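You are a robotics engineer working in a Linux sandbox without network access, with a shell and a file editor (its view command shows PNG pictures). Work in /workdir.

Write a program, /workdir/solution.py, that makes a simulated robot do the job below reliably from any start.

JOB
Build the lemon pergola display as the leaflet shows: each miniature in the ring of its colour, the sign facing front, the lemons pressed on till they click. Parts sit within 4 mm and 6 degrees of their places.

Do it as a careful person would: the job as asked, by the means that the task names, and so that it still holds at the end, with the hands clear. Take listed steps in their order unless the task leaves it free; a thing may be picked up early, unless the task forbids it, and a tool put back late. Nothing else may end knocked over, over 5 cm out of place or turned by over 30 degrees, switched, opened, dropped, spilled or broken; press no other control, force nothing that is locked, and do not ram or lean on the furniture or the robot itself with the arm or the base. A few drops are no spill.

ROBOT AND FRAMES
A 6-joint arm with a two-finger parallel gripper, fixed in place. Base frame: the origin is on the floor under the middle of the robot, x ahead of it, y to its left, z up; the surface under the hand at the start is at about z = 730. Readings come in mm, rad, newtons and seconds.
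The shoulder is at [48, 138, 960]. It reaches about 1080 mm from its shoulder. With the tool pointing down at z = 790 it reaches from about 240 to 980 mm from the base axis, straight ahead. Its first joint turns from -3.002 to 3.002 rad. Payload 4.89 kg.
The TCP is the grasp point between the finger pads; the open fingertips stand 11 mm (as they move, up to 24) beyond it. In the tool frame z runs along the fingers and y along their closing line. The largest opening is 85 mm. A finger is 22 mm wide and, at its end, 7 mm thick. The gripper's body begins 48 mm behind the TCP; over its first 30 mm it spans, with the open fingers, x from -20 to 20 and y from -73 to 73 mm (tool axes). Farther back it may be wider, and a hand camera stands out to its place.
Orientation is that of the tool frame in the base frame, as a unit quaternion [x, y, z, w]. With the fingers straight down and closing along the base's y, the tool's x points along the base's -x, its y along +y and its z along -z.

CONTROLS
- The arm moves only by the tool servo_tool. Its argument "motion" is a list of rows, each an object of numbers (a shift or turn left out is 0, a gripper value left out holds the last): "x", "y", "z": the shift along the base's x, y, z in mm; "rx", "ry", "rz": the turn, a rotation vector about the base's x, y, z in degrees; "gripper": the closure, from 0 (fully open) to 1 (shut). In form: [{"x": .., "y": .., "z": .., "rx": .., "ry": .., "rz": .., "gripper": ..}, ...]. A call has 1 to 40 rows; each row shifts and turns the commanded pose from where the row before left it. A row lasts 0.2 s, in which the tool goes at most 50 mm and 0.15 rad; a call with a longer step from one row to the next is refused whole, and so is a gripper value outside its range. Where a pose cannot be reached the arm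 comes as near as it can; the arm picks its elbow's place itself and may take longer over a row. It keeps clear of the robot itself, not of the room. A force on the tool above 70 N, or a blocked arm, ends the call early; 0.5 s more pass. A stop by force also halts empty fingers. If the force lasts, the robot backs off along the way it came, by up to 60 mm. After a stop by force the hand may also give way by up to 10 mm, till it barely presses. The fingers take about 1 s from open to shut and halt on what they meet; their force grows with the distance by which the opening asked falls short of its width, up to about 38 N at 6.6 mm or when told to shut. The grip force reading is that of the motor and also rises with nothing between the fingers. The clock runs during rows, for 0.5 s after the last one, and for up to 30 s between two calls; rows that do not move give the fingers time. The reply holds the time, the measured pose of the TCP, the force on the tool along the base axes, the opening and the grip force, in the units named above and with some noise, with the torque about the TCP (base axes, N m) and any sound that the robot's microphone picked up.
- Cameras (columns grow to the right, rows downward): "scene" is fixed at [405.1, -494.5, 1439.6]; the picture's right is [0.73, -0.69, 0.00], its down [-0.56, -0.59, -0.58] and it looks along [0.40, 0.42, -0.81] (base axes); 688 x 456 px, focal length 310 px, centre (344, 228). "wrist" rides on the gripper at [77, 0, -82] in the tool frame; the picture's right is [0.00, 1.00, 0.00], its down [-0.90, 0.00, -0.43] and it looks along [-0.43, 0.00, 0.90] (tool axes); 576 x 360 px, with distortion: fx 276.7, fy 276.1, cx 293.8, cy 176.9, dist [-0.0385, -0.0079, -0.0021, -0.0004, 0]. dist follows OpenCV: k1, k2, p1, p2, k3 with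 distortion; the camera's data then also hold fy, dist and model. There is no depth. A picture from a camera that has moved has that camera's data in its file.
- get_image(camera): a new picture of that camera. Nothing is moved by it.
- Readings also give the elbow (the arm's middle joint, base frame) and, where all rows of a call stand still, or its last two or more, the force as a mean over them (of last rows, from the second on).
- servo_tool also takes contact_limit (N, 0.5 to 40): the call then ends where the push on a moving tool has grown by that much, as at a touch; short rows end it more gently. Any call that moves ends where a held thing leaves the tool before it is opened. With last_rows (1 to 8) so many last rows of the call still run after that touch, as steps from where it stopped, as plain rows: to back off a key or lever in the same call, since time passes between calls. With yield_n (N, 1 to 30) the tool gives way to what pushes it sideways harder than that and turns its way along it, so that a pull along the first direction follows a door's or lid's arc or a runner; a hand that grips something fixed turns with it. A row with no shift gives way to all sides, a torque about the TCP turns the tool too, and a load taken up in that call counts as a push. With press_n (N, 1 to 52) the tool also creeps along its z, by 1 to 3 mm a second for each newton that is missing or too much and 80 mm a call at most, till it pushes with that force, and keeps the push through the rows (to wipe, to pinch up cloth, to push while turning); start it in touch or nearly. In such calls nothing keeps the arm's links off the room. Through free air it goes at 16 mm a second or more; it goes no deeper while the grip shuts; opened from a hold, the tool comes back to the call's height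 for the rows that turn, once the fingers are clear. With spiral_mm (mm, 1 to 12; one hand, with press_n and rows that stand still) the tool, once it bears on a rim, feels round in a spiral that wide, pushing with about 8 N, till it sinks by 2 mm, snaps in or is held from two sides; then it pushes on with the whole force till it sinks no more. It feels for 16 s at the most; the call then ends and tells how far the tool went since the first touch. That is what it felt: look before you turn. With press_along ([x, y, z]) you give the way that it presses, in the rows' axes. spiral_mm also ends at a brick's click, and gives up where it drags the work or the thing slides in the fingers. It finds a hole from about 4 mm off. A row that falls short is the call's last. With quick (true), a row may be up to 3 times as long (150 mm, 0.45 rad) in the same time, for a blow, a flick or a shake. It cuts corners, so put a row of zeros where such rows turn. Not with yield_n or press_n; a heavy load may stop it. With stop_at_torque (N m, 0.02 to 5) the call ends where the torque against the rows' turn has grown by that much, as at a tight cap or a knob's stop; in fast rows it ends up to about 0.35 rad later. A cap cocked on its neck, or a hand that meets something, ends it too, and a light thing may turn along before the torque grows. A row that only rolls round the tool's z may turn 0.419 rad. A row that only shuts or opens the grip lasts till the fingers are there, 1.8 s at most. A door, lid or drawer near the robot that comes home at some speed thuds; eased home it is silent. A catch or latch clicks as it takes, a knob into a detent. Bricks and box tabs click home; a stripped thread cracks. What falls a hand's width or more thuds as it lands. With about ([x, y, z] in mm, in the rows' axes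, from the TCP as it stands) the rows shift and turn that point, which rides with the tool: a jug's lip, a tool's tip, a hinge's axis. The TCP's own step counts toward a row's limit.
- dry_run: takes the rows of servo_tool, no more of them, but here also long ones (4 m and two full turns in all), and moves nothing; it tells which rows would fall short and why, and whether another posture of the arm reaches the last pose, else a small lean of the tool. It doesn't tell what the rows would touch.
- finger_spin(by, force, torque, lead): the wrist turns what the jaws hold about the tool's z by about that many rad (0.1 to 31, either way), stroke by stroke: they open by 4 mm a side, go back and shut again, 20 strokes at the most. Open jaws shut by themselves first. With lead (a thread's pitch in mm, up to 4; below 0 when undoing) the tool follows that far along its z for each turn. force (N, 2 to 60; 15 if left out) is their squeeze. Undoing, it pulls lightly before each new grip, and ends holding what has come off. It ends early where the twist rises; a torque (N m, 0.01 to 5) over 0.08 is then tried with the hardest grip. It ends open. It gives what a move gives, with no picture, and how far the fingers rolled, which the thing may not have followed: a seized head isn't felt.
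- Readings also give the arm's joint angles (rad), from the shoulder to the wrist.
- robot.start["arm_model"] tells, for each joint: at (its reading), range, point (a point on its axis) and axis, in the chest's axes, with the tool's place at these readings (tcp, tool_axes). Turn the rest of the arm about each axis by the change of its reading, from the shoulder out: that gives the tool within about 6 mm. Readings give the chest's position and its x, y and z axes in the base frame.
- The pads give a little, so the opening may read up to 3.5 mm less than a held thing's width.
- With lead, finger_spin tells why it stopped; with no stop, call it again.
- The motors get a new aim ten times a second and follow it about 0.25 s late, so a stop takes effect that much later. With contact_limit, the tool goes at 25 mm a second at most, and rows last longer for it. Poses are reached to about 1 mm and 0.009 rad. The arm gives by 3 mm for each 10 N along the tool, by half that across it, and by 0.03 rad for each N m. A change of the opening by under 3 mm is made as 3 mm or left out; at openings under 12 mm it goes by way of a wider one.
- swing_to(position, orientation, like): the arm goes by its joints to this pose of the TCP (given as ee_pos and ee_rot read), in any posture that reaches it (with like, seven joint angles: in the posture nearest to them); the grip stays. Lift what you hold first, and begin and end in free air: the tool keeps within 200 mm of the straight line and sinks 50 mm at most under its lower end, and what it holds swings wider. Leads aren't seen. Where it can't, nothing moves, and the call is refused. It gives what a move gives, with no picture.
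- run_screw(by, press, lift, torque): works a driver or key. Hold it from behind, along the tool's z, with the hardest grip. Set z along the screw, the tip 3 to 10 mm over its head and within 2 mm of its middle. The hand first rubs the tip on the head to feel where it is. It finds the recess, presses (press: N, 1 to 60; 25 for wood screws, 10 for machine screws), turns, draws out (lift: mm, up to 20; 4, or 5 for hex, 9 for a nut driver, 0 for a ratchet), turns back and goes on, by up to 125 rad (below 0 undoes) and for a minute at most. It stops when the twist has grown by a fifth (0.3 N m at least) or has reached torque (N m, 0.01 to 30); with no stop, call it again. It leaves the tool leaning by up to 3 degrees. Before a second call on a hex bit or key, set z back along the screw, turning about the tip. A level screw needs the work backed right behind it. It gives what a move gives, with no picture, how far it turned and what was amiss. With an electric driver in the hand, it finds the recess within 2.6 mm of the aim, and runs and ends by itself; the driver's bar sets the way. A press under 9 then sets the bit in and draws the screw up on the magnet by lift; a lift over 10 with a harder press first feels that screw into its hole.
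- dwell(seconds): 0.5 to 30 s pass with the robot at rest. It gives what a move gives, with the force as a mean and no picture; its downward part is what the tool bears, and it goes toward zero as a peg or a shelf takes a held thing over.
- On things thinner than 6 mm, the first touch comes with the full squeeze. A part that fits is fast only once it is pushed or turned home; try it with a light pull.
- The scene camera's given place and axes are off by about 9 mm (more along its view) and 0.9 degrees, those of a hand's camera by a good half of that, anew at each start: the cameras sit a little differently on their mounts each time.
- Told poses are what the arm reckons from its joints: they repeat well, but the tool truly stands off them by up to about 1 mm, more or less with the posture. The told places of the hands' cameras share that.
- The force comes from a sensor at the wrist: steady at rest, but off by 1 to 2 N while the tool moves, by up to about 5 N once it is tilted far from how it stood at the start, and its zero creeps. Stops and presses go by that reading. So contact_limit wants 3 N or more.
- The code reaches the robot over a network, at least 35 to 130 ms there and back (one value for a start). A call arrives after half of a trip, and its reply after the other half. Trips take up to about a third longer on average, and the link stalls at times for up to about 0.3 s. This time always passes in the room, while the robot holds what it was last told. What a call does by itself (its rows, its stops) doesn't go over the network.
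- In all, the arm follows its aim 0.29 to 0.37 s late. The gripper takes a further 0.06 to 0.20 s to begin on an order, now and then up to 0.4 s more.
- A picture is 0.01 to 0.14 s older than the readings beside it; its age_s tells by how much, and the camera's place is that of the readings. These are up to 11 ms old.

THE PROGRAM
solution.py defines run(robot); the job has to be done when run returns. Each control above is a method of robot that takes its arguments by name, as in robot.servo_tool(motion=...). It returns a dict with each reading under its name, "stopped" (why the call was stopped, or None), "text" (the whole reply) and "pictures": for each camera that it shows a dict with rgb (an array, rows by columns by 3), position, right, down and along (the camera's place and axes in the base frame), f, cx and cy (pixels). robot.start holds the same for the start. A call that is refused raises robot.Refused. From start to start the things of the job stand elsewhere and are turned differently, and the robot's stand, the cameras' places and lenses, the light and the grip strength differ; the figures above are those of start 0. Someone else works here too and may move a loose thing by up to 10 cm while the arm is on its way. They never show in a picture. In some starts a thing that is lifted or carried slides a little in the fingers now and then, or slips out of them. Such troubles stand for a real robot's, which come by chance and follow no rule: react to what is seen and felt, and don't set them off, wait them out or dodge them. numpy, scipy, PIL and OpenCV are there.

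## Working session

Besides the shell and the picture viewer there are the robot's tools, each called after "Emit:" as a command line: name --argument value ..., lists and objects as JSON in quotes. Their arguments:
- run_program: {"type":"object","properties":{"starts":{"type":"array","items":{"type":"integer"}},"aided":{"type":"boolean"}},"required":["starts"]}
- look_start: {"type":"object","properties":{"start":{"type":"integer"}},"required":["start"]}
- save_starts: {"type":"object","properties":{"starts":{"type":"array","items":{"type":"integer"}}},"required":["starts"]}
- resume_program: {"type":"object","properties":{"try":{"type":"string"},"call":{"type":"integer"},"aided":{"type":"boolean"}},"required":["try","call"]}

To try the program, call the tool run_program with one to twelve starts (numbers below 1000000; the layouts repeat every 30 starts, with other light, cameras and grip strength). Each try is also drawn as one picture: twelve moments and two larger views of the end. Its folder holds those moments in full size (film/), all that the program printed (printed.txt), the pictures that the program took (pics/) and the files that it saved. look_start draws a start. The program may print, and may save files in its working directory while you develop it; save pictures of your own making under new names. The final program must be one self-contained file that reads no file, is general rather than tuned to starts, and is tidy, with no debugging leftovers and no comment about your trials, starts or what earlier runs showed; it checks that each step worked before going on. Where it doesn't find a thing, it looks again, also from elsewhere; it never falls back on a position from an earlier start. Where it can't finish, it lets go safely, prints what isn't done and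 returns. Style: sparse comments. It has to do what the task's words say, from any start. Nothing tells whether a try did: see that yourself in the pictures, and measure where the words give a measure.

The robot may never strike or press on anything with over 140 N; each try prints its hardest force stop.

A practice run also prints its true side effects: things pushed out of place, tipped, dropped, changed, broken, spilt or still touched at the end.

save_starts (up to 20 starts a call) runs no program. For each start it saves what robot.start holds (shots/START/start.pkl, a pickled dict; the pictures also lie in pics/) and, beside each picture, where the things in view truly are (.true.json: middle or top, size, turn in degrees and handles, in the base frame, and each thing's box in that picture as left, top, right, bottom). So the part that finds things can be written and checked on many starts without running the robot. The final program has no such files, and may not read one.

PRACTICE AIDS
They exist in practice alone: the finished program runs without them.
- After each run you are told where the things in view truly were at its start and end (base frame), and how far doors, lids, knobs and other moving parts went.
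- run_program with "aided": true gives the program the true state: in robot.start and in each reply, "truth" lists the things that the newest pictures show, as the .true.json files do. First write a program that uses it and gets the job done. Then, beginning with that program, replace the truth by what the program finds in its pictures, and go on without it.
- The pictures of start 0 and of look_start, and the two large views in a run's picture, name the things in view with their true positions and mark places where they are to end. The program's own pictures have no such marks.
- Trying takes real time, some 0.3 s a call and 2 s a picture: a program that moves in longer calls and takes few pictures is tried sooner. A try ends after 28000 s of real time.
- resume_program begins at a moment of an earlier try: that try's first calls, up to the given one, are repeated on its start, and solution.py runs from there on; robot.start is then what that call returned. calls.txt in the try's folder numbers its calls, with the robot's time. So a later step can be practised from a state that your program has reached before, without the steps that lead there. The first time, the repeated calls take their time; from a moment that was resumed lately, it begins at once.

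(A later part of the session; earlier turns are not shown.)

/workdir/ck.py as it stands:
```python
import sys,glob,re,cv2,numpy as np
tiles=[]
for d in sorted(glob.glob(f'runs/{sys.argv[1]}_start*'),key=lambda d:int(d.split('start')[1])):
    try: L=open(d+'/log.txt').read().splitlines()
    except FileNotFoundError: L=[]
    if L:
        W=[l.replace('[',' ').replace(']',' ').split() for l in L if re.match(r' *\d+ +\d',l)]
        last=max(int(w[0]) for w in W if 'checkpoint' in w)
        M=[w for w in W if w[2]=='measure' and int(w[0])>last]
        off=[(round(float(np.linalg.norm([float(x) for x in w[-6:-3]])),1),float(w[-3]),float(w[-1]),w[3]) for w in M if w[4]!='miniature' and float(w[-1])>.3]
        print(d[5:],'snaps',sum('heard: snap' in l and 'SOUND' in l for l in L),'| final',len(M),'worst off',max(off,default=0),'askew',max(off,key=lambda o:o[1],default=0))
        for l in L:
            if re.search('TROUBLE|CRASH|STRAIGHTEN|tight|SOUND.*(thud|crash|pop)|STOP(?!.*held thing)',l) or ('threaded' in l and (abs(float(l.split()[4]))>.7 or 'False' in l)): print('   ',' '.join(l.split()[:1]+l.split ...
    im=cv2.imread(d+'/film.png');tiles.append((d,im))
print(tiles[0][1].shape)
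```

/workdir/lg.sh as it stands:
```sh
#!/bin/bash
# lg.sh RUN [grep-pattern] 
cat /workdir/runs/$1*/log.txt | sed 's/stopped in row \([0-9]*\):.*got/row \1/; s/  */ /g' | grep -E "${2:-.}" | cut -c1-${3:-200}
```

Emit:
run_program --starts '[48,49,50,51,52,53]'

```text
start 48: the program ran to its end; ended at 1145 s after 648 calls; force stops 0; side effects: none; picture: runs/053_start48/film.png
truly, at the start (base frame, mm): tiled pergola plinth middle [657.0, 9.0, 744.0], turned 19.0 degrees; chestnut post middle [748.0, 421.0, 831.0], turned -90.0 degrees; chestnut post middle [748.0, 353.0, 831.0], turned -90.0 degrees; chestnut post middle [748.0, 285.0, 831.0], turned -90.0 degrees; chestnut post middle [748.0, 217.0, 831.0], turned -90.0 degrees; notched beam middle [871.0, -356.0, 738.0], turned 68.0 degrees; notched beam middle [736.0, -366.0, 754.0], turned 93.0 degrees; pergola rafter middle [583.0, -212.0, 754.0], turned -89.0 degrees; pergola rafter middle [607.0, -253.0, 754.0], turned -99.0 degrees; pergola rafter middle [585.0, -312.0, 754.0], turned -89.0 degrees; pergola rafter middle [586.0, -362.0, 754.0], turned -89.0 degrees; lemon display miniature middle [653.0, 262.0, 789.0], turned -77.0 degrees; melon display miniature middle [653.0, 433.0, 789.0], turned -110.0 degrees; pistachio display miniature middle [653.0, 205.0, 789.0], turned -66.0 degrees; aniseed display miniature middle [643.0, 325.0, 789.0], turned -119.0 degrees; berry display miniature middle [653.0, 376.0, 789.0], turned -99.0 degrees
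truly, at the end (base frame, mm): tiled pergola plinth middle [657.0, 9.0, 744.0], turned 19.0 degrees; chestnut post middle [536.0, 25.0, 829.0], turned -131.0 degrees; chestnut post middle [779.0, -7.0, 829.0], turned -116.0 degrees; chestnut post middle [571.0, -79.0, 829.0], turned -131.0 degrees; chestnut post middle [743.0, 97.0, 829.0], turned -101.0 degrees; notched beam middle [639.0, 61.0, 901.0], turned -161.0 degrees; notched beam middle [675.0, -43.0, 901.0], turned -161.0 degrees; pergola rafter middle [589.0, -14.0, 905.0], turned 19.0 degrees; pergola rafter middle [680.0, 16.0, 905.0], turned 19.0 degrees; pergola rafter middle [635.0, 1.0, 905.0], turned -161.0 degrees; pergola rafter middle [726.0, 33.0, 905.0], turned -161.0 degrees; lemon display miniature middle [574.0, -14.0, 801.0], turned -118.0 degrees; melon display miniature middle [614.0, 1.0, 801.0], turned -149.0 degrees; pistachio display miniature middle [656.0, 15.0, 801.0], turned -91.0 degrees; aniseed display miniature middle [697.0, 28.0, 801.0], turned -144.0 degrees; berry display miniature middle [736.0, 42.0, 801.0], turned -140.0 degrees
All parts are placed.
calls 648 cpu 123

start 49: the program ran to its end; ended at 1146 s after 637 calls; force stops 0; side effects: none; picture: runs/053_start49/film.png
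truly, at the start (base frame, mm): tiled pergola plinth middle [715.0, -173.0, 744.0], turned -167.0 degrees; chestnut post middle [798.0, 271.0, 831.0], turned -90.0 degrees; chestnut post middle [798.0, 203.0, 831.0], turned -90.0 degrees; chestnut post middle [798.0, 135.0, 831.0], turned -90.0 degrees; chestnut post middle [798.0, 67.0, 831.0], turned -90.0 degrees; notched beam middle [847.0, -482.0, 754.0], turned -91.0 degrees; notched beam middle [799.0, -481.0, 754.0], turned -91.0 degrees; pergola rafter middle [659.0, -364.0, 754.0], turned -91.0 degrees; pergola rafter middle [618.0, -410.0, 753.0], turned -98.0 degrees; pergola rafter middle [690.0, -452.0, 754.0], turned 85.0 degrees; pergola rafter middle [656.0, -514.0, 754.0], turned -91.0 degrees; lemon display miniature middle [703.0, 112.0, 789.0], turned -77.0 degrees; melon display miniature middle [703.0, 283.0, 789.0], turned -110.0 degrees; pistachio display miniature middle [703.0, 55.0, 789.0], turned -66.0 degrees; aniseed display miniature middle [703.0, 169.0, 789.0], turned -88.0 degrees; berry display miniature middle [721.0, 226.0, 789.0], turned 107.0 degrees
truly, at the end (base frame, mm): tiled pergola plinth middle [715.0, -173.0, 744.0], turned -167.0 degrees; chestnut post middle [595.0, -144.0, 829.0], turned -122.0 degrees; chestnut post middle [834.0, -201.0, 829.0], turned -122.0 degrees; chestnut post middle [809.0, -94.0, 829.0], turned -107.0 degrees; chestnut post middle [620.0, -251.0, 829.0], turned -122.0 degrees; notched beam middle [727.0, -226.0, 901.0], turned 13.0 degrees; notched beam middle [702.0, -120.0, 901.0], turned 13.0 degrees; pergola rafter middle [785.0, -157.0, 905.0], turned -166.0 degrees; pergola rafter middle [692.0, -179.0, 905.0], turned -166.0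 degrees; pergola rafter middle [645.0, -189.0, 905.0], turned 13.0 degrees; pergola rafter middle [738.0, -167.0, 905.0], turned -166.0 degrees; lemon display miniature middle [800.0, -158.0, 801.0], turned -93.0 degrees; melon display miniature middle [757.0, -168.0, 801.0], turned -142.0 degrees; pistachio display miniature middle [715.0, -178.0, 801.0], turned -84.0 degrees; aniseed display miniature middle [674.0, -187.0, 801.0], turned -120.0 degrees; berry display miniature middle [631.0, -196.0, 801.0], turned 60.0 degrees
All parts are placed.
calls 637 cpu 152

start 50: the program ran to its end; ended at 1216 s after 677 calls; force stops 0; side effects: none; picture: runs/053_start50/film.png
truly, at the start (base frame, mm): tiled pergola plinth middle [828.0, -96.0, 744.0], turned -90.0 degrees; chestnut post middle [898.0, 321.0, 831.0], turned -90.0 degrees; chestnut post middle [898.0, 253.0, 831.0], turned -90.0 degrees; chestnut post middle [898.0, 185.0, 831.0], turned -90.0 degrees; chestnut post middle [898.0, 117.0, 831.0], turned -90.0 degrees; notched beam middle [937.0, -403.0, 754.0], turned -88.0 degrees; notched beam middle [895.0, -459.0, 754.0], turned -84.0 degrees; pergola rafter middle [819.0, -276.0, 746.0], turned -107.0 degrees; pergola rafter middle [745.0, -345.0, 754.0], turned -88.0 degrees; pergola rafter middle [747.0, -395.0, 754.0], turned -88.0 degrees; pergola rafter middle [748.0, -445.0, 754.0], turned -88.0 degrees; lemon display miniature middle [803.0, 162.0, 789.0], turned -77.0 degrees; melon display miniature middle [803.0, 333.0, 789.0], turned -110.0 degrees; pistachio display miniature middle [803.0, 105.0, 789.0], turned -66.0 degrees; aniseed display miniature middle [803.0, 219.0, 789.0], turned -88.0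 degrees; berry display miniature middle [786.0, 277.0, 789.0], turned -110.0 degrees
truly, at the end (base frame, mm): tiled pergola plinth middle [828.0, -96.0, 744.0], turned -90.0 degrees; chestnut post middle [883.0, -206.0, 829.0], turned -120.0 degrees; chestnut post middle [883.0, 15.0, 829.0], turned -104.0 degrees; chestnut post middle [773.0, -206.0, 829.0], turned -120.0 degrees; chestnut post middle [773.0, 14.0, 829.0], turned -90.0 degrees; notched beam middle [883.0, -96.0, 901.0], turned 90.0 degrees; notched beam middle [773.0, -96.0, 901.0], turned 90.0 degrees; pergola rafter middle [828.0, -168.0, 905.0], turned -90.0 degrees; pergola rafter middle [828.0, -24.0, 905.0], turned -90.0 degrees; pergola rafter middle [828.0, -73.0, 905.0], turned -90.0 degrees; pergola rafter middle [828.0, -120.0, 905.0], turned -90.0 degrees; lemon display miniature middle [834.0, -10.0, 801.0], turned -91.0 degrees; melon display miniature middle [833.0, -52.0, 801.0], turned -170.0 degrees; pistachio display miniature middle [833.0, -96.0, 801.0], turned -111.0 degrees; aniseed display miniature middle [834.0, -138.0, 801.0], turned -133.0 degrees; berry display miniature middle [833.0, -181.0, 801.0], turned -154.0 degrees
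All parts are placed.
calls 677 cpu 172

start 51: the program ran to its end; ended at 1254 s after 696 calls; force stops 0; side effects: none; picture: runs/053_start51/film.png
truly, at the start (base frame, mm): tiled pergola plinth middle [653.0, 18.0, 744.0], turned -36.0 degrees; chestnut post middle [748.0, 421.0, 831.0], turned -90.0 degrees; chestnut post middle [748.0, 353.0, 831.0], turned -90.0 degrees; chestnut post middle [748.0, 285.0, 831.0], turned -90.0 degrees; chestnut post middle [748.0, 217.0, 831.0], turned -90.0 degrees; notched beam middle [839.0, -338.0, 738.0], turned -87.0 degrees; notched beam middle [743.0, -312.0, 754.0], turned -80.0 degrees; pergola rafter middle [584.0, -222.0, 754.0], turned -80.0 degrees; pergola rafter middle [592.0, -272.0, 754.0], turned -80.0 degrees; pergola rafter middle [601.0, -321.0, 754.0], turned -80.0 degrees; pergola rafter middle [609.0, -370.0, 754.0], turned -80.0 degrees; lemon display miniature middle [653.0, 262.0, 789.0], turned -77.0 degrees; melon display miniature middle [653.0, 433.0, 789.0], turned -110.0 degrees; pistachio display miniature middle [653.0, 205.0, 789.0], turned -66.0 degrees; aniseed display miniature middle [653.0, 319.0, 789.0], turned -88.0 degrees; berry display miniature middle [653.0, 376.0, 789.0], turned -99.0 degrees
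truly, at the end (base frame, mm): tiled pergola plinth middle [653.0, 18.0, 744.0], turned -36.0 degrees; chestnut post middle [597.0, 127.0, 829.0], turned -112.0 degrees; chestnut post middle [709.0, -92.0, 829.0], turned -127.0 degrees; chestnut post middle [532.0, 38.0, 829.0], turned -112.0 degrees; chestnut post middle [774.0, -3.0, 829.0], turned -96.0 degrees; notched beam middle [686.0, 62.0, 901.0], turned 144.0 degrees; notched beam middle [621.0, -27.0, 901.0], turned -36.0 degrees; pergola rafter middle [595.0, 60.0, 905.0], turned -36.0 degrees; pergola rafter middle [635.0, 32.0, 905.0], turned -36.0 degrees; pergola rafter middle [673.0, 3.0, 905.0], turned -36.0 degrees; pergola rafter middle [712.0, -25.0, 905.0], turned -36.0 degrees; lemon display miniature middle [587.0, 73.0, 801.0], turned -98.0 degrees; melon display miniature middle [620.0, 47.0, 801.0], turned -131.0 degrees; pistachio display miniature middle [655.0, 22.0, 801.0], turned -87.0 degrees; aniseed display miniature middle [690.0, -4.0, 801.0], turned -109.0 degrees; berry display miniature middle [725.0, -30.0, 801.0], turned -135.0 degrees
All parts are placed.
calls 696 cpu 149

start 52: the program ran to its end; ended at 1154 s after 643 calls; force stops 0; side effects: none; picture: runs/053_start52/film.png
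truly, at the start (base frame, mm): tiled pergola plinth middle [831.0, 9.0, 744.0], turned -96.0 degrees; chestnut post middle [898.0, 421.0, 831.0], turned -90.0 degrees; chestnut post middle [898.0, 353.0, 831.0], turned -90.0 degrees; chestnut post middle [898.0, 285.0, 831.0], turned -90.0 degrees; chestnut post middle [898.0, 217.0, 831.0], turned -90.0 degrees; notched beam middle [1013.0, -318.0, 738.0], turned 84.0 degrees; notched beam middle [902.0, -366.0, 754.0], turned -103.0 degrees; pergola rafter middle [790.0, -222.0, 754.0], turned -103.0 degrees; pergola rafter middle [749.0, -263.0, 754.0], turned 88.0 degrees; pergola rafter middle [704.0, -395.0, 746.0], turned -112.0 degrees; pergola rafter middle [756.0, -368.0, 754.0], turned -103.0 degrees; lemon display miniature middle [803.0, 262.0, 789.0], turned -77.0 degrees; melon display miniature middle [803.0, 433.0, 789.0], turned -110.0 degrees; pistachio display miniature middle [803.0, 205.0, 789.0], turned -66.0 degrees; aniseed display miniature middle [803.0, 319.0, 789.0], turned -88.0 degrees; berry display miniature middle [803.0, 376.0, 789.0], turned -99.0 degrees
truly, at the end (base frame, mm): tiled pergola plinth middle [831.0, 9.0, 744.0], turned -96.0 degrees; chestnut post middle [897.0, 112.0, 829.0], turned -125.0 degrees; chestnut post middle [764.0, -95.0, 829.0], turned -126.0 degrees; chestnut post middle [788.0, 124.0, 829.0], turned -96.0 degrees; notched beam middle [885.0, 3.0, 901.0], turned 84.0 degrees; notched beam middle [776.0, 15.0, 901.0], turned 84.0 degrees; pergola rafter middle [838.0, 80.0, 905.0], turned -96.0 degrees; pergola rafter middle [828.0, -15.0, 905.0], turned 84.0 degrees; pergola rafter middle [823.0, -63.0, 905.0], turned -96.0 degrees; pergola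 rafter middle [833.0, 32.0, 905.0], turned -96.0 degrees; lemon display miniature middle [845.0, 94.0, 801.0], turned -98.0 degrees; melon display miniature middle [840.0, 51.0, 801.0], turned -101.0 degrees; pistachio display miniature middle [835.0, 7.0, 801.0], turned -41.0 degrees; aniseed display miniature middle [831.0, -35.0, 801.0], turned -49.0 degrees; berry display miniature middle [826.0, -78.0, 801.0], turned -60.0 degrees; pergola sign middle [771.0, 16.0, 769.0], turned -96.0 degrees
All parts are placed.
calls 643 cpu 137

start 53: the program ran to its end; ended at 1367 s after 720 calls; force stops 0; side effects: none; picture: runs/053_start53/film.png
truly, at the start (base frame, mm): tiled pergola plinth middle [770.0, -127.0, 744.0], turned -84.0 degrees; chestnut post middle [867.0, 270.0, 831.0], turned -93.0 degrees; chestnut post middle [864.0, 202.0, 831.0], turned -93.0 degrees; chestnut post middle [860.0, 134.0, 831.0], turned -93.0 degrees; chestnut post middle [857.0, 66.0, 831.0], turned -93.0 degrees; notched beam middle [905.0, -482.0, 754.0], turned -94.0 degrees; notched beam middle [857.0, -478.0, 754.0], turned -94.0 degrees; pergola rafter middle [724.0, -353.0, 754.0], turned -94.0 degrees; pergola rafter middle [720.0, -403.0, 754.0], turned -94.0 degrees; pergola rafter middle [717.0, -453.0, 754.0], turned -94.0 degrees; pergola rafter middle [713.0, -503.0, 754.0], turned -94.0 degrees; lemon display miniature middle [764.0, 115.0, 789.0], turned -80.0 degrees; melon display miniature middle [772.0, 286.0, 789.0], turned -113.0 degrees; pistachio display miniature middle [762.0, 58.0, 789.0], turned -69.0 degrees; aniseed display miniature middle [767.0, 172.0, 789.0], turned -91.0 degrees; berry display miniature middle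 [783.0, 226.0, 789.0], turned 59.0 degrees
truly, at the end (base frame, mm): tiled pergola plinth middle [770.0, -127.0, 744.0], turned -84.0 degrees; chestnut post middle [813.0, -12.0, 829.0], turned -102.0 degrees; chestnut post middle [836.0, -231.0, 829.0], turned -132.0 degrees; chestnut post middle [704.0, -24.0, 829.0], turned -117.0 degrees; chestnut post middle [727.0, -242.0, 829.0], turned -117.0 degrees; notched beam middle [824.0, -121.0, 901.0], turned -84.0 degrees; notched beam middle [716.0, -133.0, 901.0], turned -84.0 degrees; pergola rafter middle [762.0, -55.0, 905.0], turned -84.0 degrees; pergola rafter middle [767.0, -103.0, 905.0], turned -84.0 degrees; pergola rafter middle [773.0, -151.0, 905.0], turned -84.0 degrees; pergola rafter middle [777.0, -198.0, 905.0], turned -84.0 degrees; lemon display miniature middle [766.0, -41.0, 801.0], turned -89.0 degrees; melon display miniature middle [771.0, -83.0, 801.0], turned -167.0 degrees; pistachio display miniature middle [776.0, -126.0, 801.0], turned -108.0 degrees; aniseed display miniature middle [779.0, -169.0, 801.0], turned -130.0 degrees; berry display miniature middle [784.0, -211.0, 801.0], turned 5.0 degrees
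All parts are placed.
calls 720 cpu 210
```

```bash
cd /workdir; python3 ck.py 053
```

```text
053_start48 snaps 4 | final 16 worst off (1.8, 0.3, 0.83, 'rafter') askew (0.5, 2.43, 0.67, 'lemon')
053_start49 snaps 4 | final 16 worst off (1.3, 0.73, 0.82, 'rafter') askew (0.9, 1.35, 0.72, 'lemon')
    454 TROUBLE no rafter is to be seen
053_start50 snaps 4 | final 16 worst off (1.9, 0.82, 0.92, 'sign') askew (0.6, 3.09, 0.58, 'lemon')
053_start51 snaps 4 | final 16 worst off (1.9, 1.3, 0.86, 'sign') askew (0.6, 2.9, 0.68, 'lemon')
    324 threaded True -1.10 [0.7 0.7 -0.4] [-1.2 1.2 0.1]
053_start52 snaps 4 | final 16 worst off (1.1, 2.29, 1.03, 'sign') askew (1.1, 2.29, 1.03, 'sign')
053_start53 snaps 4 | final 16 worst off (1.3, 3.54, 0.58, 'lemon') askew (1.1, 4.65, 0.56, 'lemon')
    163 TROUBLE the sign is not where it was
    194 TROUBLE the sign is not where it was
    225 TROUBLE the sign is not where it was
(1000, 1280, 3)
```

```bash
cd /workdir && cat src/a_base.py src/b_shapes.py src/e_arm.py
```

```text
"""Builds the lemon pergola display: miniatures, sign, posts, beams, rafters, lemons.

Parts are found by fitting their outlines to the hand camera's pictures. Lengths are in mm,
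angles in degrees unless they are joint angles, and poses are 4 x 4 matrices.
"""
import copy
from collections import Counter
from contextlib import suppress
from functools import cached_property, lru_cache
from itertools import chain, islice, product

import cv2
import numpy as np
from scipy import ndimage
from scipy.interpolate import PchipInterpolator
from scipy.optimize import least_squares, linear_sum_assignment
from scipy.spatial.transform import Rotation

X, Y, Z = np.eye(3)
inv, norm = np.linalg.inv, np.linalg.norm


class Trouble(Exception):
    """A step did not work out."""


# ---------------------------------------------------------------- geometry

def shift(x=0.0, y=0.0, z=0.0):
    T = np.eye(4)
    T[:3, 3] = x, y, z
    return T


def twist(v):
    T = shift(*v[:3])
    T[:3, :3] = cv2.Rodrigues(np.array(v[3:6], float))[0]
    return T


def turn(axis, degrees):
    return twist(np.r_[0, 0, 0, np.radians(degrees) * np.asarray(axis)])


def rotvec(T):
    return Rotation.from_matrix(T[:3, :3]).as_rotvec()


def placed(T, point):
    T = T.copy()
    T[:3, 3] = point
    return T


def apply(T, points):
    return np.asarray(points, float) @ T[:3, :3].T + T[:3, 3]


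def unit(v):
    return v / np.maximum(norm(v, axis=-1, keepdims=True), 1e-9)


def heading(v):
    return np.degrees(np.arctan2(v[1], v[0]))


def angle(a, b):
    return np.degrees(np.arccos(np.clip(unit(a) @ unit(b), -1, 1)))


def swing(a, b):
    """The smallest turn that takes direction a to b."""
    return turn(unit(np.cross(a, b)), angle(a, b))


def downward(yaw=0.0, pitch=0.0):
    """The tool pointing down, its camera looking towards yaw, its fingers pitched that way."""
    return turn(Z, yaw) @ turn(Y, 180 - pitch)


def box(x0, x1, y0, y1, z0, z1):
    return shift((x0 + x1) / 2, (y0 + y1) / 2, (z0 + z1) / 2), np.abs([x1 - x0, y1 - y0, z1 - z0]) / 2


def moved(T, boxes):
    return [(T @ B, half) for B, half in boxes]


def local(boxes, points):
    frames = np.array([B for B, _ in boxes])
    return (points[None] - frames[:, None, :3, 3]) @ frames[:, :3, :3], np.array([h for _, h in boxes])[:, None]


def distance_table(boxes, points):
    inside, half = local(boxes, points)
    out = np.abs(inside) - half
    return norm(np.maximum(out, 0), axis=2) + np.minimum(out.max(2), 0)


def distances(boxes, points):
    """Signed distance of each point from the nearest box."""
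    return distance_table(boxes, points).min(0) if boxes else np.full(len(points), np.inf)


def boxes_near(boxes, centre, radius):
    return [b for b, d in zip(boxes, distance_table(boxes, centre[None])) if d < radius] if boxes else []


def gap(boxes, points, horizon=40.0):
    """The least distance between a cloud of points and the boxes, up to the horizon."""
    centre = points.mean(0)
    near = boxes_near(boxes, centre, norm(points - centre, axis=1).max() + horizon)
    return min(horizon, distances(near, points).min())


def hidden(boxes, points, eye, grow=0.0):
    """Which points a box hides from the eye."""
    if not boxes:
        return np.zeros(len(points), bool)
    inside, half = local(boxes, np.vstack([points, eye]))
    start, ray = inside[:, :-1], inside[:, -1:] - inside[:, :-1] + 1e-9
    a, b = (-half - grow - start) / ray, (half + grow - start) / ray
    return (np.maximum(np.minimum(a, b).max(2), 0) < np.minimum(np.maximum(a, b).min(2), 1)).any(0)


def skin(boxes, step):
    """Points all over the faces of the boxes."""
    clouds = []
    for B, half in boxes:
        grid = np.stack(np.meshgrid(*[np.linspace(-h, h, int(2 * h / step) + 2) for h in half]), -1).reshape(-1, 3)
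        clouds.append(apply(B, grid[(np.abs(grid) > half - 1e-6).any(1)]))
    return np.vstack(clouds)


def line(a, b, step=5.0):
    a, b = np.array(a, float), np.array(b, float)
    n = max(2, int(norm(b - a) / step))
    return a + np.linspace(0, 1, n + 2)[1:-1, None] * (b - a), np.tile(unit(b - a), (n, 1))


def circle(x, y, z, r, n):
    a = np.arange(n) * 2 * np.pi / n
    return np.c_[x + r * np.cos(a), y + r * np.sin(a), z + 0 * a], np.c_[-np.sin(a), np.cos(a), 0 * a]


def loop(corners, step=5.0):
    return [line(a, b, step) for a, b in zip(corners, corners[1:] + corners[:1])]


def lid(x0, x1, y0, y1, z, step):
    return loop([(x0, y0, z), (x1, y0, z), (x1, y1, z), (x0, y1, z)], step)


def joined(edges):
    return np.vstack([e[0] for e in edges]), np.vstack([e[1] for e in edges])


# ---------------------------------------------------------------- the kit

class Shape:
    """What all shapes have; the parts of the kit get the rest from describe."""

    def __init__(self, name, boxes, points):
        self.name, self.boxes, self.skin = name, boxes, points
        self.size, self.middle = np.ptp(points, axis=0), (points.min(0) + points.max(0)) / 2

    def describe(self, tint, core, likely, wobble, flips=(), marks=()):
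        """tint: its colour, which the points of core show; likely: the least merit of a true find;
        wobble: the doubt in a rough guess at its turn; flips: turns that leave it looking much the same;
        marks: what tells those apart, as (weight, colour, points, their outward directions)."""
        self.tint, self.core, self.likely, self.wobble, self.flips, self.marks = tint, core, likely, wobble, flips, marks


class Block(Shape):
    """A shape with flat faces: boxes for its body, and its edges as points with tangents."""

    def __init__(self, name, boxes, edges):
        super().__init__(name, boxes, skin(boxes, max(7, boxes[0][1].max() / 20)))
        self.points, self.tangents = joined(edges)

    def outline(self, eye):
        seen = ~hidden(self.boxes, self.points, eye, -0.05)
        return self.points[seen], self.tangents[seen]


class Turned(Shape):
    """A shape that is round about its z: its profile as (z, radius), the stretches of it
    that have a clear outline, the spacing of points on that, and its rims."""

    def __init__(self, name, profile, flanks, pitch, rims, boxes):
        self.flanks, self.pitch = np.concatenate([np.arange(a, b, pitch / 12) for a, b in flanks]), pitch
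        self.z, self.r = np.array(profile, float).T
        self.rims = joined([circle(0, 0, z, r, n) for z, r, n in rims])
        levels = np.linspace(0, self.z[-1], int(self.z[-1] / 6) + 2)
        super().__init__(name, boxes, np.vstack([circle(0, 0, z, self.radius(z), 12)[0] for z in levels]))

    def radius(self, z):
        return np.interp(z, self.z, self.r, left=0, right=0)

    def band(self, levels):
        """Points around the shape at these levels, and their outward directions."""
        points = np.vstack([circle(0, 0, z, self.radius(z), 20)[0] for z in levels])
        slope = self.radius(points[:, 2] + 0.5) - self.radius(points[:, 2] - 0.5)
        return points, unit(np.c_[unit(points[:, :2]), -slope])

    def outline(self, eye):
        z = self.flanks
        r, slope = self.radius(z), self.radius(z + 0.5) - self.radius(z - 0.5)
        cosine = (r - slope * (z - eye[2])) / max(norm(eye[:2]), 0.1)
        z, r, slope, cosine = (v[np.abs(cosine) < 1] for v in (z, r, slope, cosine))
        spaced = np.diff(np.floor((z + np.abs(np.diff(r * cosine, prepend=0)).cumsum()) / self.pitch), prepend=-1) > 0
        z, r, slope, cosine = (np.tile(v[spaced], 2) for v in (z, r, slope, cosine))
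        a = np.arctan2(eye[1], eye[0]) + np.arccos(cosine) * np.repeat([1, -1], len(z) // 2)
        flank = np.c_[r * np.cos(a), r * np.sin(a), z]
        along = unit(np.cross(np.c_[np.cos(a), np.sin(a), -slope], eye - flank))
        points, tangents = joined([(flank, along), self.rims])
        ray = points[:, None] + np.geomspace(1, 90, 20)[:, None] * unit(eye - points)[:, None]
        seen = (np.hypot(ray[..., 0], ray[..., 1]) > self.radius(ray[..., 2]) - 0.15).all(1)
        return points[seen], tangents[seen]


def curve(profile):
    z, r = np.array(profile, float).T
    fine = np.linspace(z[0], z[-1], 90)
    return np.c_[fine, PchipInterpolator(z, r)(fine)]


def notched_bar(name, length, width, height, notches, gap, depth, side, extra=()):
    """A bar along x with notches in its top (side 1) or its bottom (side -1)."""
    x, y, top = length / 2, width / 2, side * height / 2
    floor = top - side * depth
    cuts = [-x] + [n + s * gap / 2 for n in notches for s in (-1, 1)] + [x]
    boxes = [box(-x, x, -y, y, -top, floor)]
    edges = loop([(-x, -y, -top), (x, -y, -top), (x, y, -top), (-x, y, -top)]) + list(extra)
    for a, b in zip(cuts[::2], cuts[1::2]):
        boxes.append(box(a, b, -y, y, -top, top))
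        edges += loop([(a, -y, top), (b, -y, top), (b, y, top), (a, y, top)], 4)
    edges += [line((e, -y, z), (e, y, z), 2) for e in (-x, x) for z in (-top, top)]
    for s in (-y, y):
        edges += [line((e, s, -top), (e, s, top), 4) for e in (-x, x)]
        for a, b in zip(cuts[1:-1:2], cuts[2::2]):
            edges += [line((a, s, top), (a, s, floor)), line((a, s, floor), (b, s, floor)),
                      line((b, s, floor), (b, s, top))]
    return Block(name, boxes, edges)


TABLE_Z, PLINTH_HEIGHT, TRAY_HEIGHT = 730.0, 28.0, 8.0
RINGS = [(x, 5.0) for x in (-86, -43, 0, 43, 86)]
HOLES = [(x, y) for y in (-55.0, 55.0) for x in (-110.0, 110.0)]
NOTCHES = (-72.0, -24.0, 24.0, 72.0)
SLOT_Y = -60.0

# The plinth's frame lies in the middle of its top; its front is towards -y.
PLINTH = Block("plinth", [box(-130, 130, -80, 80, -PLINTH_HEIGHT, 0)],
               loop([(-130.1, -80.1, 0), (130.1, -80.1, 0), (130.1, 80.1, 0), (-130.1, 80.1, 0)], 9)
               + loop([(-65.7, -63, 0), (65.7, -63, 0), (65.7, -57, 0), (-65.7, -57, 0)], 7)
               + [circle(x, y, 0, 20.6, 24) for x, y in RINGS] + [circle(x, y, 0, 7.15, 16) for x, y in HOLES])
DISPLAY = Block("display", [box(-135, 135, -85, 85, 0, 195)], lid(-135, 135, -85, 85, 195, 30))
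BEAM = notched_bar("beam", 269.6, 15.6, 15.6, NOTCHES, 11.0, 6.0, 1,
                   [circle(x, 0, z, 4.1, 10) for x in (-110, 110) for z in (-7.8, 7.8)])
RAFTER = notched_bar("rafter", 169.6, 9.85, 15.6, (-55, 55), 17.0, 6.0, -1)
# The sign stands on its frame's origin; its face is towards -y.
SIGN = Block("sign", [box(-65, 65, -2.6, 2.6, 0, 42)],
             [line((-65, y, z), (65, y, z), 5) for y in (-2.6, 2.6) for z in (0, 42)]
             + [line((x, y, 0), (x, y, 42), 3) for x in (-65, 65) for y in (-2.6, 2.6)]
             + [line((x, -2, z), (x, 2, z), 0.6) for x in (-65, 65) for z in (0, 42)])
BOTTLE = Turned("miniature",
                [(0, 14.9), (15.9, 14.9), (16, 15.2), (49, 15.2), (49.1, 14.9), (60, 14.5), (68, 13), (76, 9.7),
                 (81, 7.6), (88.4, 7.5), (88.5, 8.85), (102, 8.85)],
                [(18, 48), (90, 101)], 2.5,
                [(0.5, 14.7, 28), (16, 15.2, 28), (22.5, 15.2, 28), (42.5, 15.2, 28), (49, 15.2, 28), (88.5, 8.85, 20), (102, 8.85, 24)],
                [box(-14, 14, -14, 14, 0, 74), box(-8.8, 8.8, -8.8, 8.8, 74, 102)])
POST = Turned("post", [(0, 6.75), (156.8, 6.75), (156.9, 3.7), (184, 3.7), (186, 2.2)],
              [(3, 154), (159, 183)], 4.0,
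              [(0, 6.75, 20), (156.8, 6.75, 24), (186, 2.2, 8)],
              [box(-6.7, 6.7, -6.7, 6.7, 0, 156), box(-3.7, 3.7, -3.7, 3.7, 156, 186)])
# A lemon's frame lies in the mouth of its socket.
LEMON = Turned("lemon",
               curve([(0, 7.7), (3, 10), (8, 12.5), (14, 14.3), (20, 14.9), (26, 14), (32, 11.2), (37, 7.3), (40, 3.5),
                      (41, 2.7), (43.3, 2.2), (44.2, 0.8)]),
               [(1, 43)], 2.0, [(0, 7.7, 24), (3, 10, 28), (0, 4, 12)],
               [box(-13.5, 13.5, -13.5, 13.5, 5, 33), box(-7, 7, -7, 7, 0, 42)])

BOTTLE.describe(None, circle(0, 0, 93, 6, 8)[0], 0.33, (0.004, 0.004, 0))
POST.describe("brown", line((0, 0, 30), (0, 0, 150))[0], 0.45, (0.06, 0.06, 0), [shift(z=-29.2) @ turn(Y, 180)],
              [(0.15, "pine", line((0, 0, 161), (0, 0, 184), 3)[0])])
LEMON.describe("yellow", np.vstack([circle(0, 0, z, r, 8)[0] for z, r in ((12, 10), (20, 12), (28, 10), (35, 5))]),
               0.34, (0.08, 0.08, 0), [turn(Y, 180)],
               [(0.2, "green", *LEMON.band([2.2])), (-0.9, "green", *LEMON.band([34, 37, 39]))])
SIGN_BACK = "clay", np.vstack([line((-55, 2.6, z), (55, 2.6, z))[0] for z in (14, 28)]), Y
PRINTED_LEMONS = "yellow", np.array([(x, -2.6, z) for x in (-48, 54) for z in (21, 23.5, 26)]), -Y
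PRINTED_LEAVES = "green", np.array([(x + dx, -2.6, z) for x in (-48, 54) for dx, z in ((-8, 32), (-9.5, 23), (4, 30))]), -Y
SIGN.describe("clay", line((-50, 0, 42), (50, 0, 42))[0], 0.3, (0.03, 0.02, 0.02), [turn(Z, 180)],
              [(0.1, *SIGN_BACK), (0.1, "pale", line((-50, -2.6, 28), (50, -2.6, 28))[0], -Y), (0.2, *PRINTED_LEAVES)])
BEAM.describe("brown", line(-130 * X, 130 * X)[0], 0.35, (0.15, 0.05, 0.04), [turn(X, a) for a in (90, 180, 270)])
RAFTER.describe("oak", line(-80 * X, 80 * X)[0], 0.42, (0.1, 0.07, 0.05), [turn(X, 180)])


def tray(name, width, depth, fittings):
    """A board on the table, with fittings given as (x0, x1, y0, y1, top)."""
    solids = [(-width / 2, width / 2, -depth / 2, depth / 2, TRAY_HEIGHT)] + fittings
    return Block(name, [box(*s[:4], 0, s[4]) for s in solids], [edge for s in solids for edge in lid(*s, 14)])


PEGS = [(x, -91.0) for x in (-102, -34, 34, 102)]
HOLDER = shift(105.5, -55.5, TRAY_HEIGHT) @ turn(Z, -90)
RACK_TRAY = tray("tray with the rack", 280, 280, [(-124, 124, 84, 116, 28)]
                 + [(x - 3, x + 3, y - 3, y + 3, 17) for x, y in PEGS])
RAIL_TRAY = tray("tray with the rails", 290, 310,
                 [(-135, 55, y - 4, y + 4, 16) for y in (-25.5, -86)] + [(x - 4, x + 4, 72, 150, 16) for x in (-48, 48)]
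                 + [(93, 102, -129, 17, 18), (109, 118, -129, 17, 18)])
# The table's frame lies in the middle of its front edge. Walls stand to its right and behind it,
# a door stands out from the right wall, and another table adjoins it on the left.
TABLE = Block("table", [box(0, 780, -600, 600, -60, 0)], lid(0, 780, -600, 600, 0, 30))
ROOM = [box(-1200, 900, -800, -595, -800, 1400), box(740, 900, -800, 1400, -800, 1400),
        box(-1200, -98, -800, -480, -800, 1400), box(0, 780, 600, 1400, -60, 60)]
# The robot's stand and foot, counted from its shoulder.
STAND = [box(-400, 130, -200, 200, -960, -162), box(-80, 80, -80, 80, -162, 0)]
SLANT = shift(z=5) @ turn(X, -30)
LEAFLET = Block("leaflet", moved(SLANT, [box(-210, 210, 0, 10, 0, 305)]) + [box(-210, 210, 10, 170, 0, 10)],
                [line(*apply(SLANT, ends), 12) for ends in ([(-210, 0, 0), (210, 0, 0)], [(-210, 0, 0), (-210, 0, 200)],
                                                            [(210, 0, 0), (210, 0, 200)])])


# ---------------------------------------------------------------- the hand

CAMERA_AT = np.array([77.0, 0.0, -82.0])


def fingertip(opening):
    """How far the fingertips stand beyond the TCP."""
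    return np.sqrt(56.8 ** 2 - (opening / 2 - 5.4) ** 2) - 32.0


@lru_cache(maxsize=None)
def hand_boxes(opening):
    """The fingers' pads and links, then the body and its camera, in the tool frame."""
    def link(a, b, half_x, half_y):
        a, b = np.r_[0, a], np.r_[0, b]
        return shift(*(a + b) / 2) @ swing(Z, b - a), np.array([half_x, half_y, norm(b - a) / 2 + 2])

    y, tip = opening / 2, fingertip(opening)
    bend = np.arcsin(37.1 / 56.8) - np.arcsin((y - 5.4) / 56.8) - 0.13
    knuckle = (30.6 + 31.8 * np.cos(bend), -83.4 + 31.8 * np.sin(bend))
    outer, inner = (y + 25.2, tip - 51.4), (y + 7.3, tip - 44.9)
    finger = [box(-11, 11, y, y + 7, tip - 38, tip), box(-8, 8, y + 5, y + 13, tip - 45, tip - 17),
              link((y + 12, tip - 38), outer, 13.5, 7), link(outer, knuckle, 13.5, 7),
              link(inner, (12.7, -76.9), 19.5, 6.5), link(knuckle, (30.6, -83.4), 12, 7)]
    body = [box(-20, 20, -25, 25, -78, -48), box(-36, 36, -38, 38, -190, -72), box(-58, -30, -18, 18, -145, -100),
            box(30, 85, -8, 8, -130, -100),
            (shift(*CAMERA_AT) @ turn(Y, -25.5) @ shift(z=-17), np.array([18.0, 18.0, 18.0]))]
    return finger + moved(turn(Z, 180), finger) + body


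@lru_cache(maxsize=None)
def hand_skin(opening):
    """Clouds of points on the pads, the links and the body, each with the room that it needs."""
    boxes = hand_boxes(opening)
    return [(skin([boxes[0], boxes[6]], 6), 0), (skin(boxes[1:6] + boxes[7:12], 11), 1.5), (skin(boxes[12:], 16), 6)]


# ---------------------------------------------------------------- the arm

class Kinematics:
    """The six joints of the arm, in the posture that it starts in: elbow up, wrist not flipped."""

    def __init__(self, start):
        model = start["arm_model"]
        real = [0, 1, 3, 4, 5, 6]
        points = np.array(model["point"])[real] + start["chest position"]
        axes = np.array(model["axis"])[real]
        self.limits = np.array(model["range"])[real]
        self.base = points[0]
        self.upper, self.fore = (norm(np.cross(points[k + 1] - points[k], axes[1])) for k in (1, 2))
        self.aside = (points[4] - points[0]) @ axes[1]
        self.wrist = (points[4] - points[5]) @ axes[4]
        self.hand = (np.array(model["tcp"]) + start["chest position"] - points[4]) @ axes[5]

    def solve(self, T):
        """The joint angles for a tool pose, or None."""
        x, z = T[:3, 0], T[:3, 2]
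        centre = T[:3, 3] - self.hand * z - self.base
        if norm(centre[:2]) < self.aside + 60:
            return None
        pan = np.arctan2(centre[1], centre[0]) - np.arcsin(self.aside / norm(centre[:2]))
        out, left = np.array([np.cos(pan), np.sin(pan), 0]), np.array([-np.sin(pan), np.cos(pan), 0])
        back = unit(np.cross(left, z))
        joint = centre + self.wrist * back
        r, h = joint @ out, joint[2]
        cosine = (r * r + h * h - self.upper ** 2 - self.fore ** 2) / (2 * self.upper * self.fore)
        if abs(cosine) > 1:
            return None
        elbow = np.arccos(cosine)
        lift = np.arctan2(r, h) - np.arctan2(self.fore * np.sin(elbow), self.upper + self.fore * cosine)
        nod = lift + elbow + np.pi / 2 - (np.arctan2(-back @ out, -back[2]) + np.pi / 2) % (2 * np.pi) + np.pi / 2
        q = np.array([pan, lift, elbow, nod, np.arccos(np.clip(left @ z, -1, 1)),
                      np.arctan2(np.cross(back, x) @ z, back @ x)])
        spare = np.minimum(q - self.limits[:, 0], self.limits[:, 1] - q)
        # Bent further, the wrist would meet the forearm.
        bend = np.interp(abs(q[3] - 2.3), (1.2, 2.2), (2.5, 2.2))
        return q if (spare > [0.1, 0.1, 0.2, 0.1, 0.05, 0.06]).all() and 0.22 < q[4] < bend else None

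    def chain(self, q):
        """The elbow, the three joints of the wrist and the tool's pose."""
        out, left = np.array([np.cos(q[0]), np.sin(q[0]), 0]), np.array([-np.sin(q[0]), np.cos(q[0]), 0])

        def along(a):
            return np.sin(a) * out + np.cos(a) * Z

        elbow = self.base + self.upper * along(q[1])
        first = elbow + self.fore * along(q[1] + q[2])
        back = -along(q[1] + q[2] - q[3] + np.pi / 2)
        second = first + self.aside * left
        third = second - self.wrist * back
        z = np.cos(q[4]) * left + np.sin(q[4]) * np.cross(back, left)
        x = np.cos(q[5]) * back + np.sin(q[5]) * np.cross(z, back)
        T = shift(*third + self.hand * z)
        T[:3, :3] = np.c_[x, np.cross(z, x), z]
        return elbow, first, second, third, T

    def spheres(self, q):
        """Centres and radii of spheres that cover the forearm and the wrist."""
        elbow, first, second, third, T = self.chain(q)
        z = T[:3, 2]
        links = [(elbow, first, 50, 9), (first - 0.16 * (second - first), second, 52, 5),
                 (second - 0.2 * (third - second), third, 48, 4), (third - 25 * z, third + 80 * z, 45, 4)]
        return (np.vstack([np.linspace(a, b, n) for a, b, _, n in links]),
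                np.concatenate([np.full(n, r) for _, _, r, n in links]))


class Arm:
    """Moves the tool and keeps the last readings and the commanded pose."""

    def __init__(self, robot):
        self.robot = robot
        self.kin = Kinematics(robot.start)
        self.mount, self.white = np.eye(4), 220.0
        self.clicks = 0
        self.note(robot.start)
        self.aim = self.pose.copy()

    def note(self, reply):
        self.reply = reply
        self.pose = placed(twist(np.r_[0, 0, 0, Rotation.from_quat(reply["ee_rot"]).as_rotvec()]), reply["ee_pos"])
        self.opening = reply["gripper_width"]
        heard = " ".join(row for row in reply["text"].splitlines() if row.startswith("heard"))
        self.clicks += "snap" in heard or "click" in heard

    def path(self, start, goal, step=45.0):
        """Poses along the straight line to the goal, turning the way that the joints allow."""
        a, b = self.kin.solve(start), self.kin.solve(goal)
        way = goal[:3, 3] - start[:3, 3]
        spin = rotvec(goal @ inv(start))
        by_joints = a is not None and b is not None and (norm(spin) > 0.6 or abs(b[5] - a[5]) > 2)
        n = int(norm(way) / step + 0.999) or 1
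        while True:
            poses = []
            for t in np.arange(1, n) / n:
                R = self.kin.chain(a + t * (b - a))[4] if by_joints else twist(np.r_[0, 0, 0, t * spin]) @ start
                poses.append(placed(R, start[:3, 3] + t * way))
            poses.append(goal)
            widest = max(norm(rotvec(q @ inv(p))) for p, q in zip([start] + poses, poses))
            if widest < 0.145 or n > 150:
                return poses
            n = max(n + 1, int(n * widest / 0.145))

    def send(self, poses, opening=None, **options):
        """Runs through the poses; tells whether the tool got to the last one unstopped."""
        for k in range(0, len(poses), 40):
            rows, last = [], self.aim
            for T in poses[k:k + 40]:
                step = np.r_[T[:3, 3] - last[:3, 3], np.degrees(rotvec(T @ inv(last)))]
                rows.append(dict(zip(("x", "y", "z", "rx", "ry", "rz"), step.tolist())))
                last = T
            if opening is not None:
                rows[0]["gripper"] = float(np.clip(1 - opening / 85, 0, 1))
            try:
                self.note(self.robot.servo_tool(motion=rows, **options))
            except self.robot.Refused as refusal:
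                raise Trouble(f"a move was refused ({refusal})") from refusal
            if self.reply["stopped"] or (norm(self.pose[:3, 3] - last[:3, 3]) > 12 and norm(self.reply["force"]) < 9):
                way = [self.aim] + poses[k:k + 40]
                way = [placed(b, p) for a, b in zip(way, way[1:]) for p in np.linspace(a[:3, 3], b[:3, 3], 30)]
                on_line = min(way, key=lambda T: norm((T - self.pose)[:3, 3]))
                self.aim = on_line if "row's line" in self.reply["text"] else self.pose.copy()
                if 'as much as was asked' not in str(self.reply['stopped']): note('STOP', self.reply["stopped"], self.reply["force"], (self.pose - last)[:3, 3], [l for l in self.reply['text'].split('\n')[9:] if not l.startswith(('chest', 'joints allow', 'elbow'))])  # DEV
                return False
            self.aim = last
        return True

    def go(self, goal, step=45.0, opening=None, **options):
        return self.send(self.path(self.aim, goal, step), opening, **options)

    def resync(self):
        """Counts further moves from where the tool really is."""
        self.aim = self.pose.copy()

    def creep(self, goal, point, tolerance=0.35):
        """Shifts the tool until a point that rides with it stands where it would at the goal."""
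        for _ in range(4):
            miss = apply(goal, point) - apply(self.pose, point)
            note('   creep', miss, 1000 * rotvec(self.pose @ inv(goal)))  # DEV
            if norm(miss[:2]) < tolerance and abs(miss[2]) < 1.2:
                return
            self.go(shift(*miss * (0.8 if norm(miss) < 2 else 1)) @ self.aim, 2.0, contact_limit=5)

    def push(self, force, depth):
        """Goes down until the push has grown by so much."""
        return self.go(shift(z=-depth) @ self.aim, 1.5 if force < 10 else 2.5, contact_limit=force)

    def ease(self):
        """Takes a lasting downward push off the tool."""
        if self.reply["force"][2] > 7:
            self.go(shift(z=self.pose[2, 3] - self.aim[2, 3]) @ self.aim, 3)

    def grip(self, opening):
        self.note(self.robot.servo_tool(motion=[{"gripper": float(np.clip(1 - opening / 85, 0, 1))}]))

    def look(self):
        picture = self.robot.get_image(camera="wrist")["pictures"]["wrist"]
        return View(picture, self.pose, self.opening, self.mount, self.white)


def camera_pose(target, distance, yaw, lean):
    """The tool pose whose camera looks at the target from that far, leaning from the vertical towards yaw."""
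    R = downward(yaw, lean - 25.5)
    sight = apply(turn(Z, yaw) @ turn(Y, -lean), -Z)
    return placed(R, np.asarray(target) - distance * sight - apply(R, CAMERA_AT))
```

```bash
cd /workdir && ./lg.sh 053_start53 'sign|survey|stage|hover|plan' 150 | awk '$1>=150 && $1<=300'; cat t48.py; python3 t48.py 053_start53 "[('inspect',163,0),('inspect',163,1),('inspect',194,0),('inspect',194,1),('inspect',225,0),('inspect',225,1)]"
```

```text
 160 305.4 inspect sign [708.3 -566.5 762.0] [-0.0 6.8 4.3] tilt 107.61 merit 0.57
 160 305.4 stage sign 2.27 tilts 0.57 0.00 open 56 [0.0 -20.2 21.0] to [763.8 207.3 760.5]
 163 314.6 hover [-0.0 -0.0 -0.0] merit 0.01
 163 314.6 TROUBLE the sign is not where it was
 187 343.8 surveyed 15 15 [0.0 0.1 -0.1]
 191 364.7 inspect sign [710.8 -569.7 757.9] [2.9 3.4 -0.6] tilt 105.99 merit 0.49
 191 364.7 stage sign 2.36 tilts 0.01 0.00 open 56 [-0.0 -20.2 21.0] to [763.9 207.5 760.3]
 194 373.3 hover [-0.3 0.2 0.2] merit 0.01
 194 373.3 TROUBLE the sign is not where it was
 218 403.3 surveyed 15 15 [0.1 -0.1 0.0]
 222 441.0 inspect sign [707.0 -576.2 755.6] [-1.5 -2.6 3.0] tilt 0.93 merit 0.74
 222 441.0 plan 4.45 tilts 0.93 0.00 open 19 [0.0 -0.0 59.3]
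 225 453.1 hover [0.0 -0.1 -0.1] merit 0.07
 225 453.1 TROUBLE the sign is not where it was
 249 480.2 surveyed 15 15 [-0.1 -0.1 -0.1]
 253 513.5 inspect sign [708.2 -575.4 756.6] [-0.5 -2.0 3.0] tilt 0.94 merit 0.50
 253 513.5 plan 4.48 tilts 0.94 0.00 open 19 [-0.0 0.0 59.3]
 256 522.2 hover [-0.0 -0.0 0.0] merit 0.21
 274 558.5 measure sign [0.5 0.3 -0.9] 0.45 merit 0.89
 278 569.9 plan 0.17 tilts 0.14 0.00 open 28 [-0.0 0.0 145.8]
 281 578.6 hover [-0.0 -0.1 -0.0] merit 0.94
from dev import *
import sys
r=Run(sys.argv[1]);tiles=[]
for key,c,k in eval(sys.argv[2]):
    for text,ths,vs in r.entries(key,None,c,c):
        im=draw(vs[k],[(t.shape,t.pose) for t in ths[:1]],1).copy();cv2.putText(im,f'{key} {c}',(5,20),0,.6,(255,0,255),2);tiles.append(im)
if len(tiles)%2: tiles.append(tiles[0]*0)
cv2.imwrite('tmp/a.png',np.vstack([np.hstack(tiles[i:i+2]) for i in range(0,len(tiles),2)])[...,::-1]);print('ok')Traceback (most recent call last):
  File "/workdir/t48.py", line 8, in <module>
    cv2.imwrite('tmp/a.png',np.vstack([np.hstack(tiles[i:i+2]) for i in range(0,len(tiles),2)])[...,::-1]);print('ok')
                            ~~~~~~~~~^^^^^^^^^^^^^^^^^^^^^^^^^^^^^^^^^^^^^^^^^^^^^^^^^^^^^^^^^^
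    return _nx.concatenate(arrs, 0, dtype=dtype, casting=casting)
           ~~~~~~~~~~~~~~~^^^^^^^^^^^^^^^^^^^^^^^^^^^^^^^^^^^^^^^
ValueError: need at least one array to concatenate
```

View /workdir/tmp/a.png

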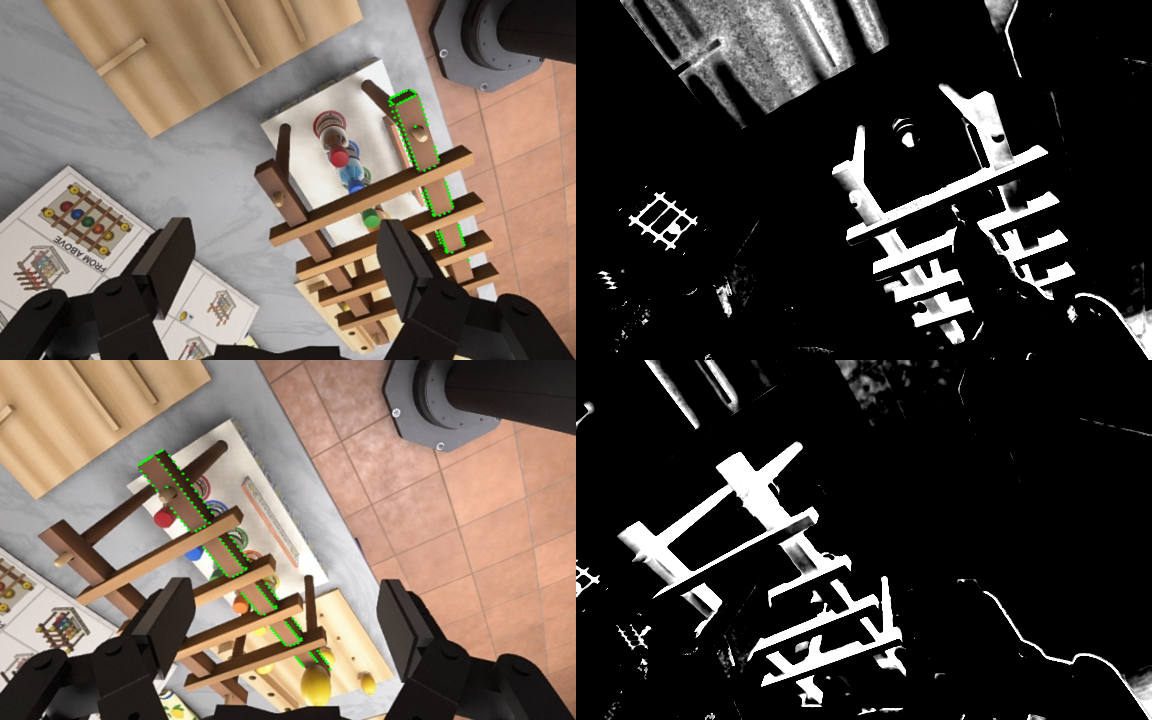

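```bash
cd /workdir && python3 t48.py 053_start53 "[('inspect',160,0),('inspect',160,1),('inspect',222,0),('inspect',222,1),('hover',225,0),('hover',256,0)]"
```

```text
ok
```

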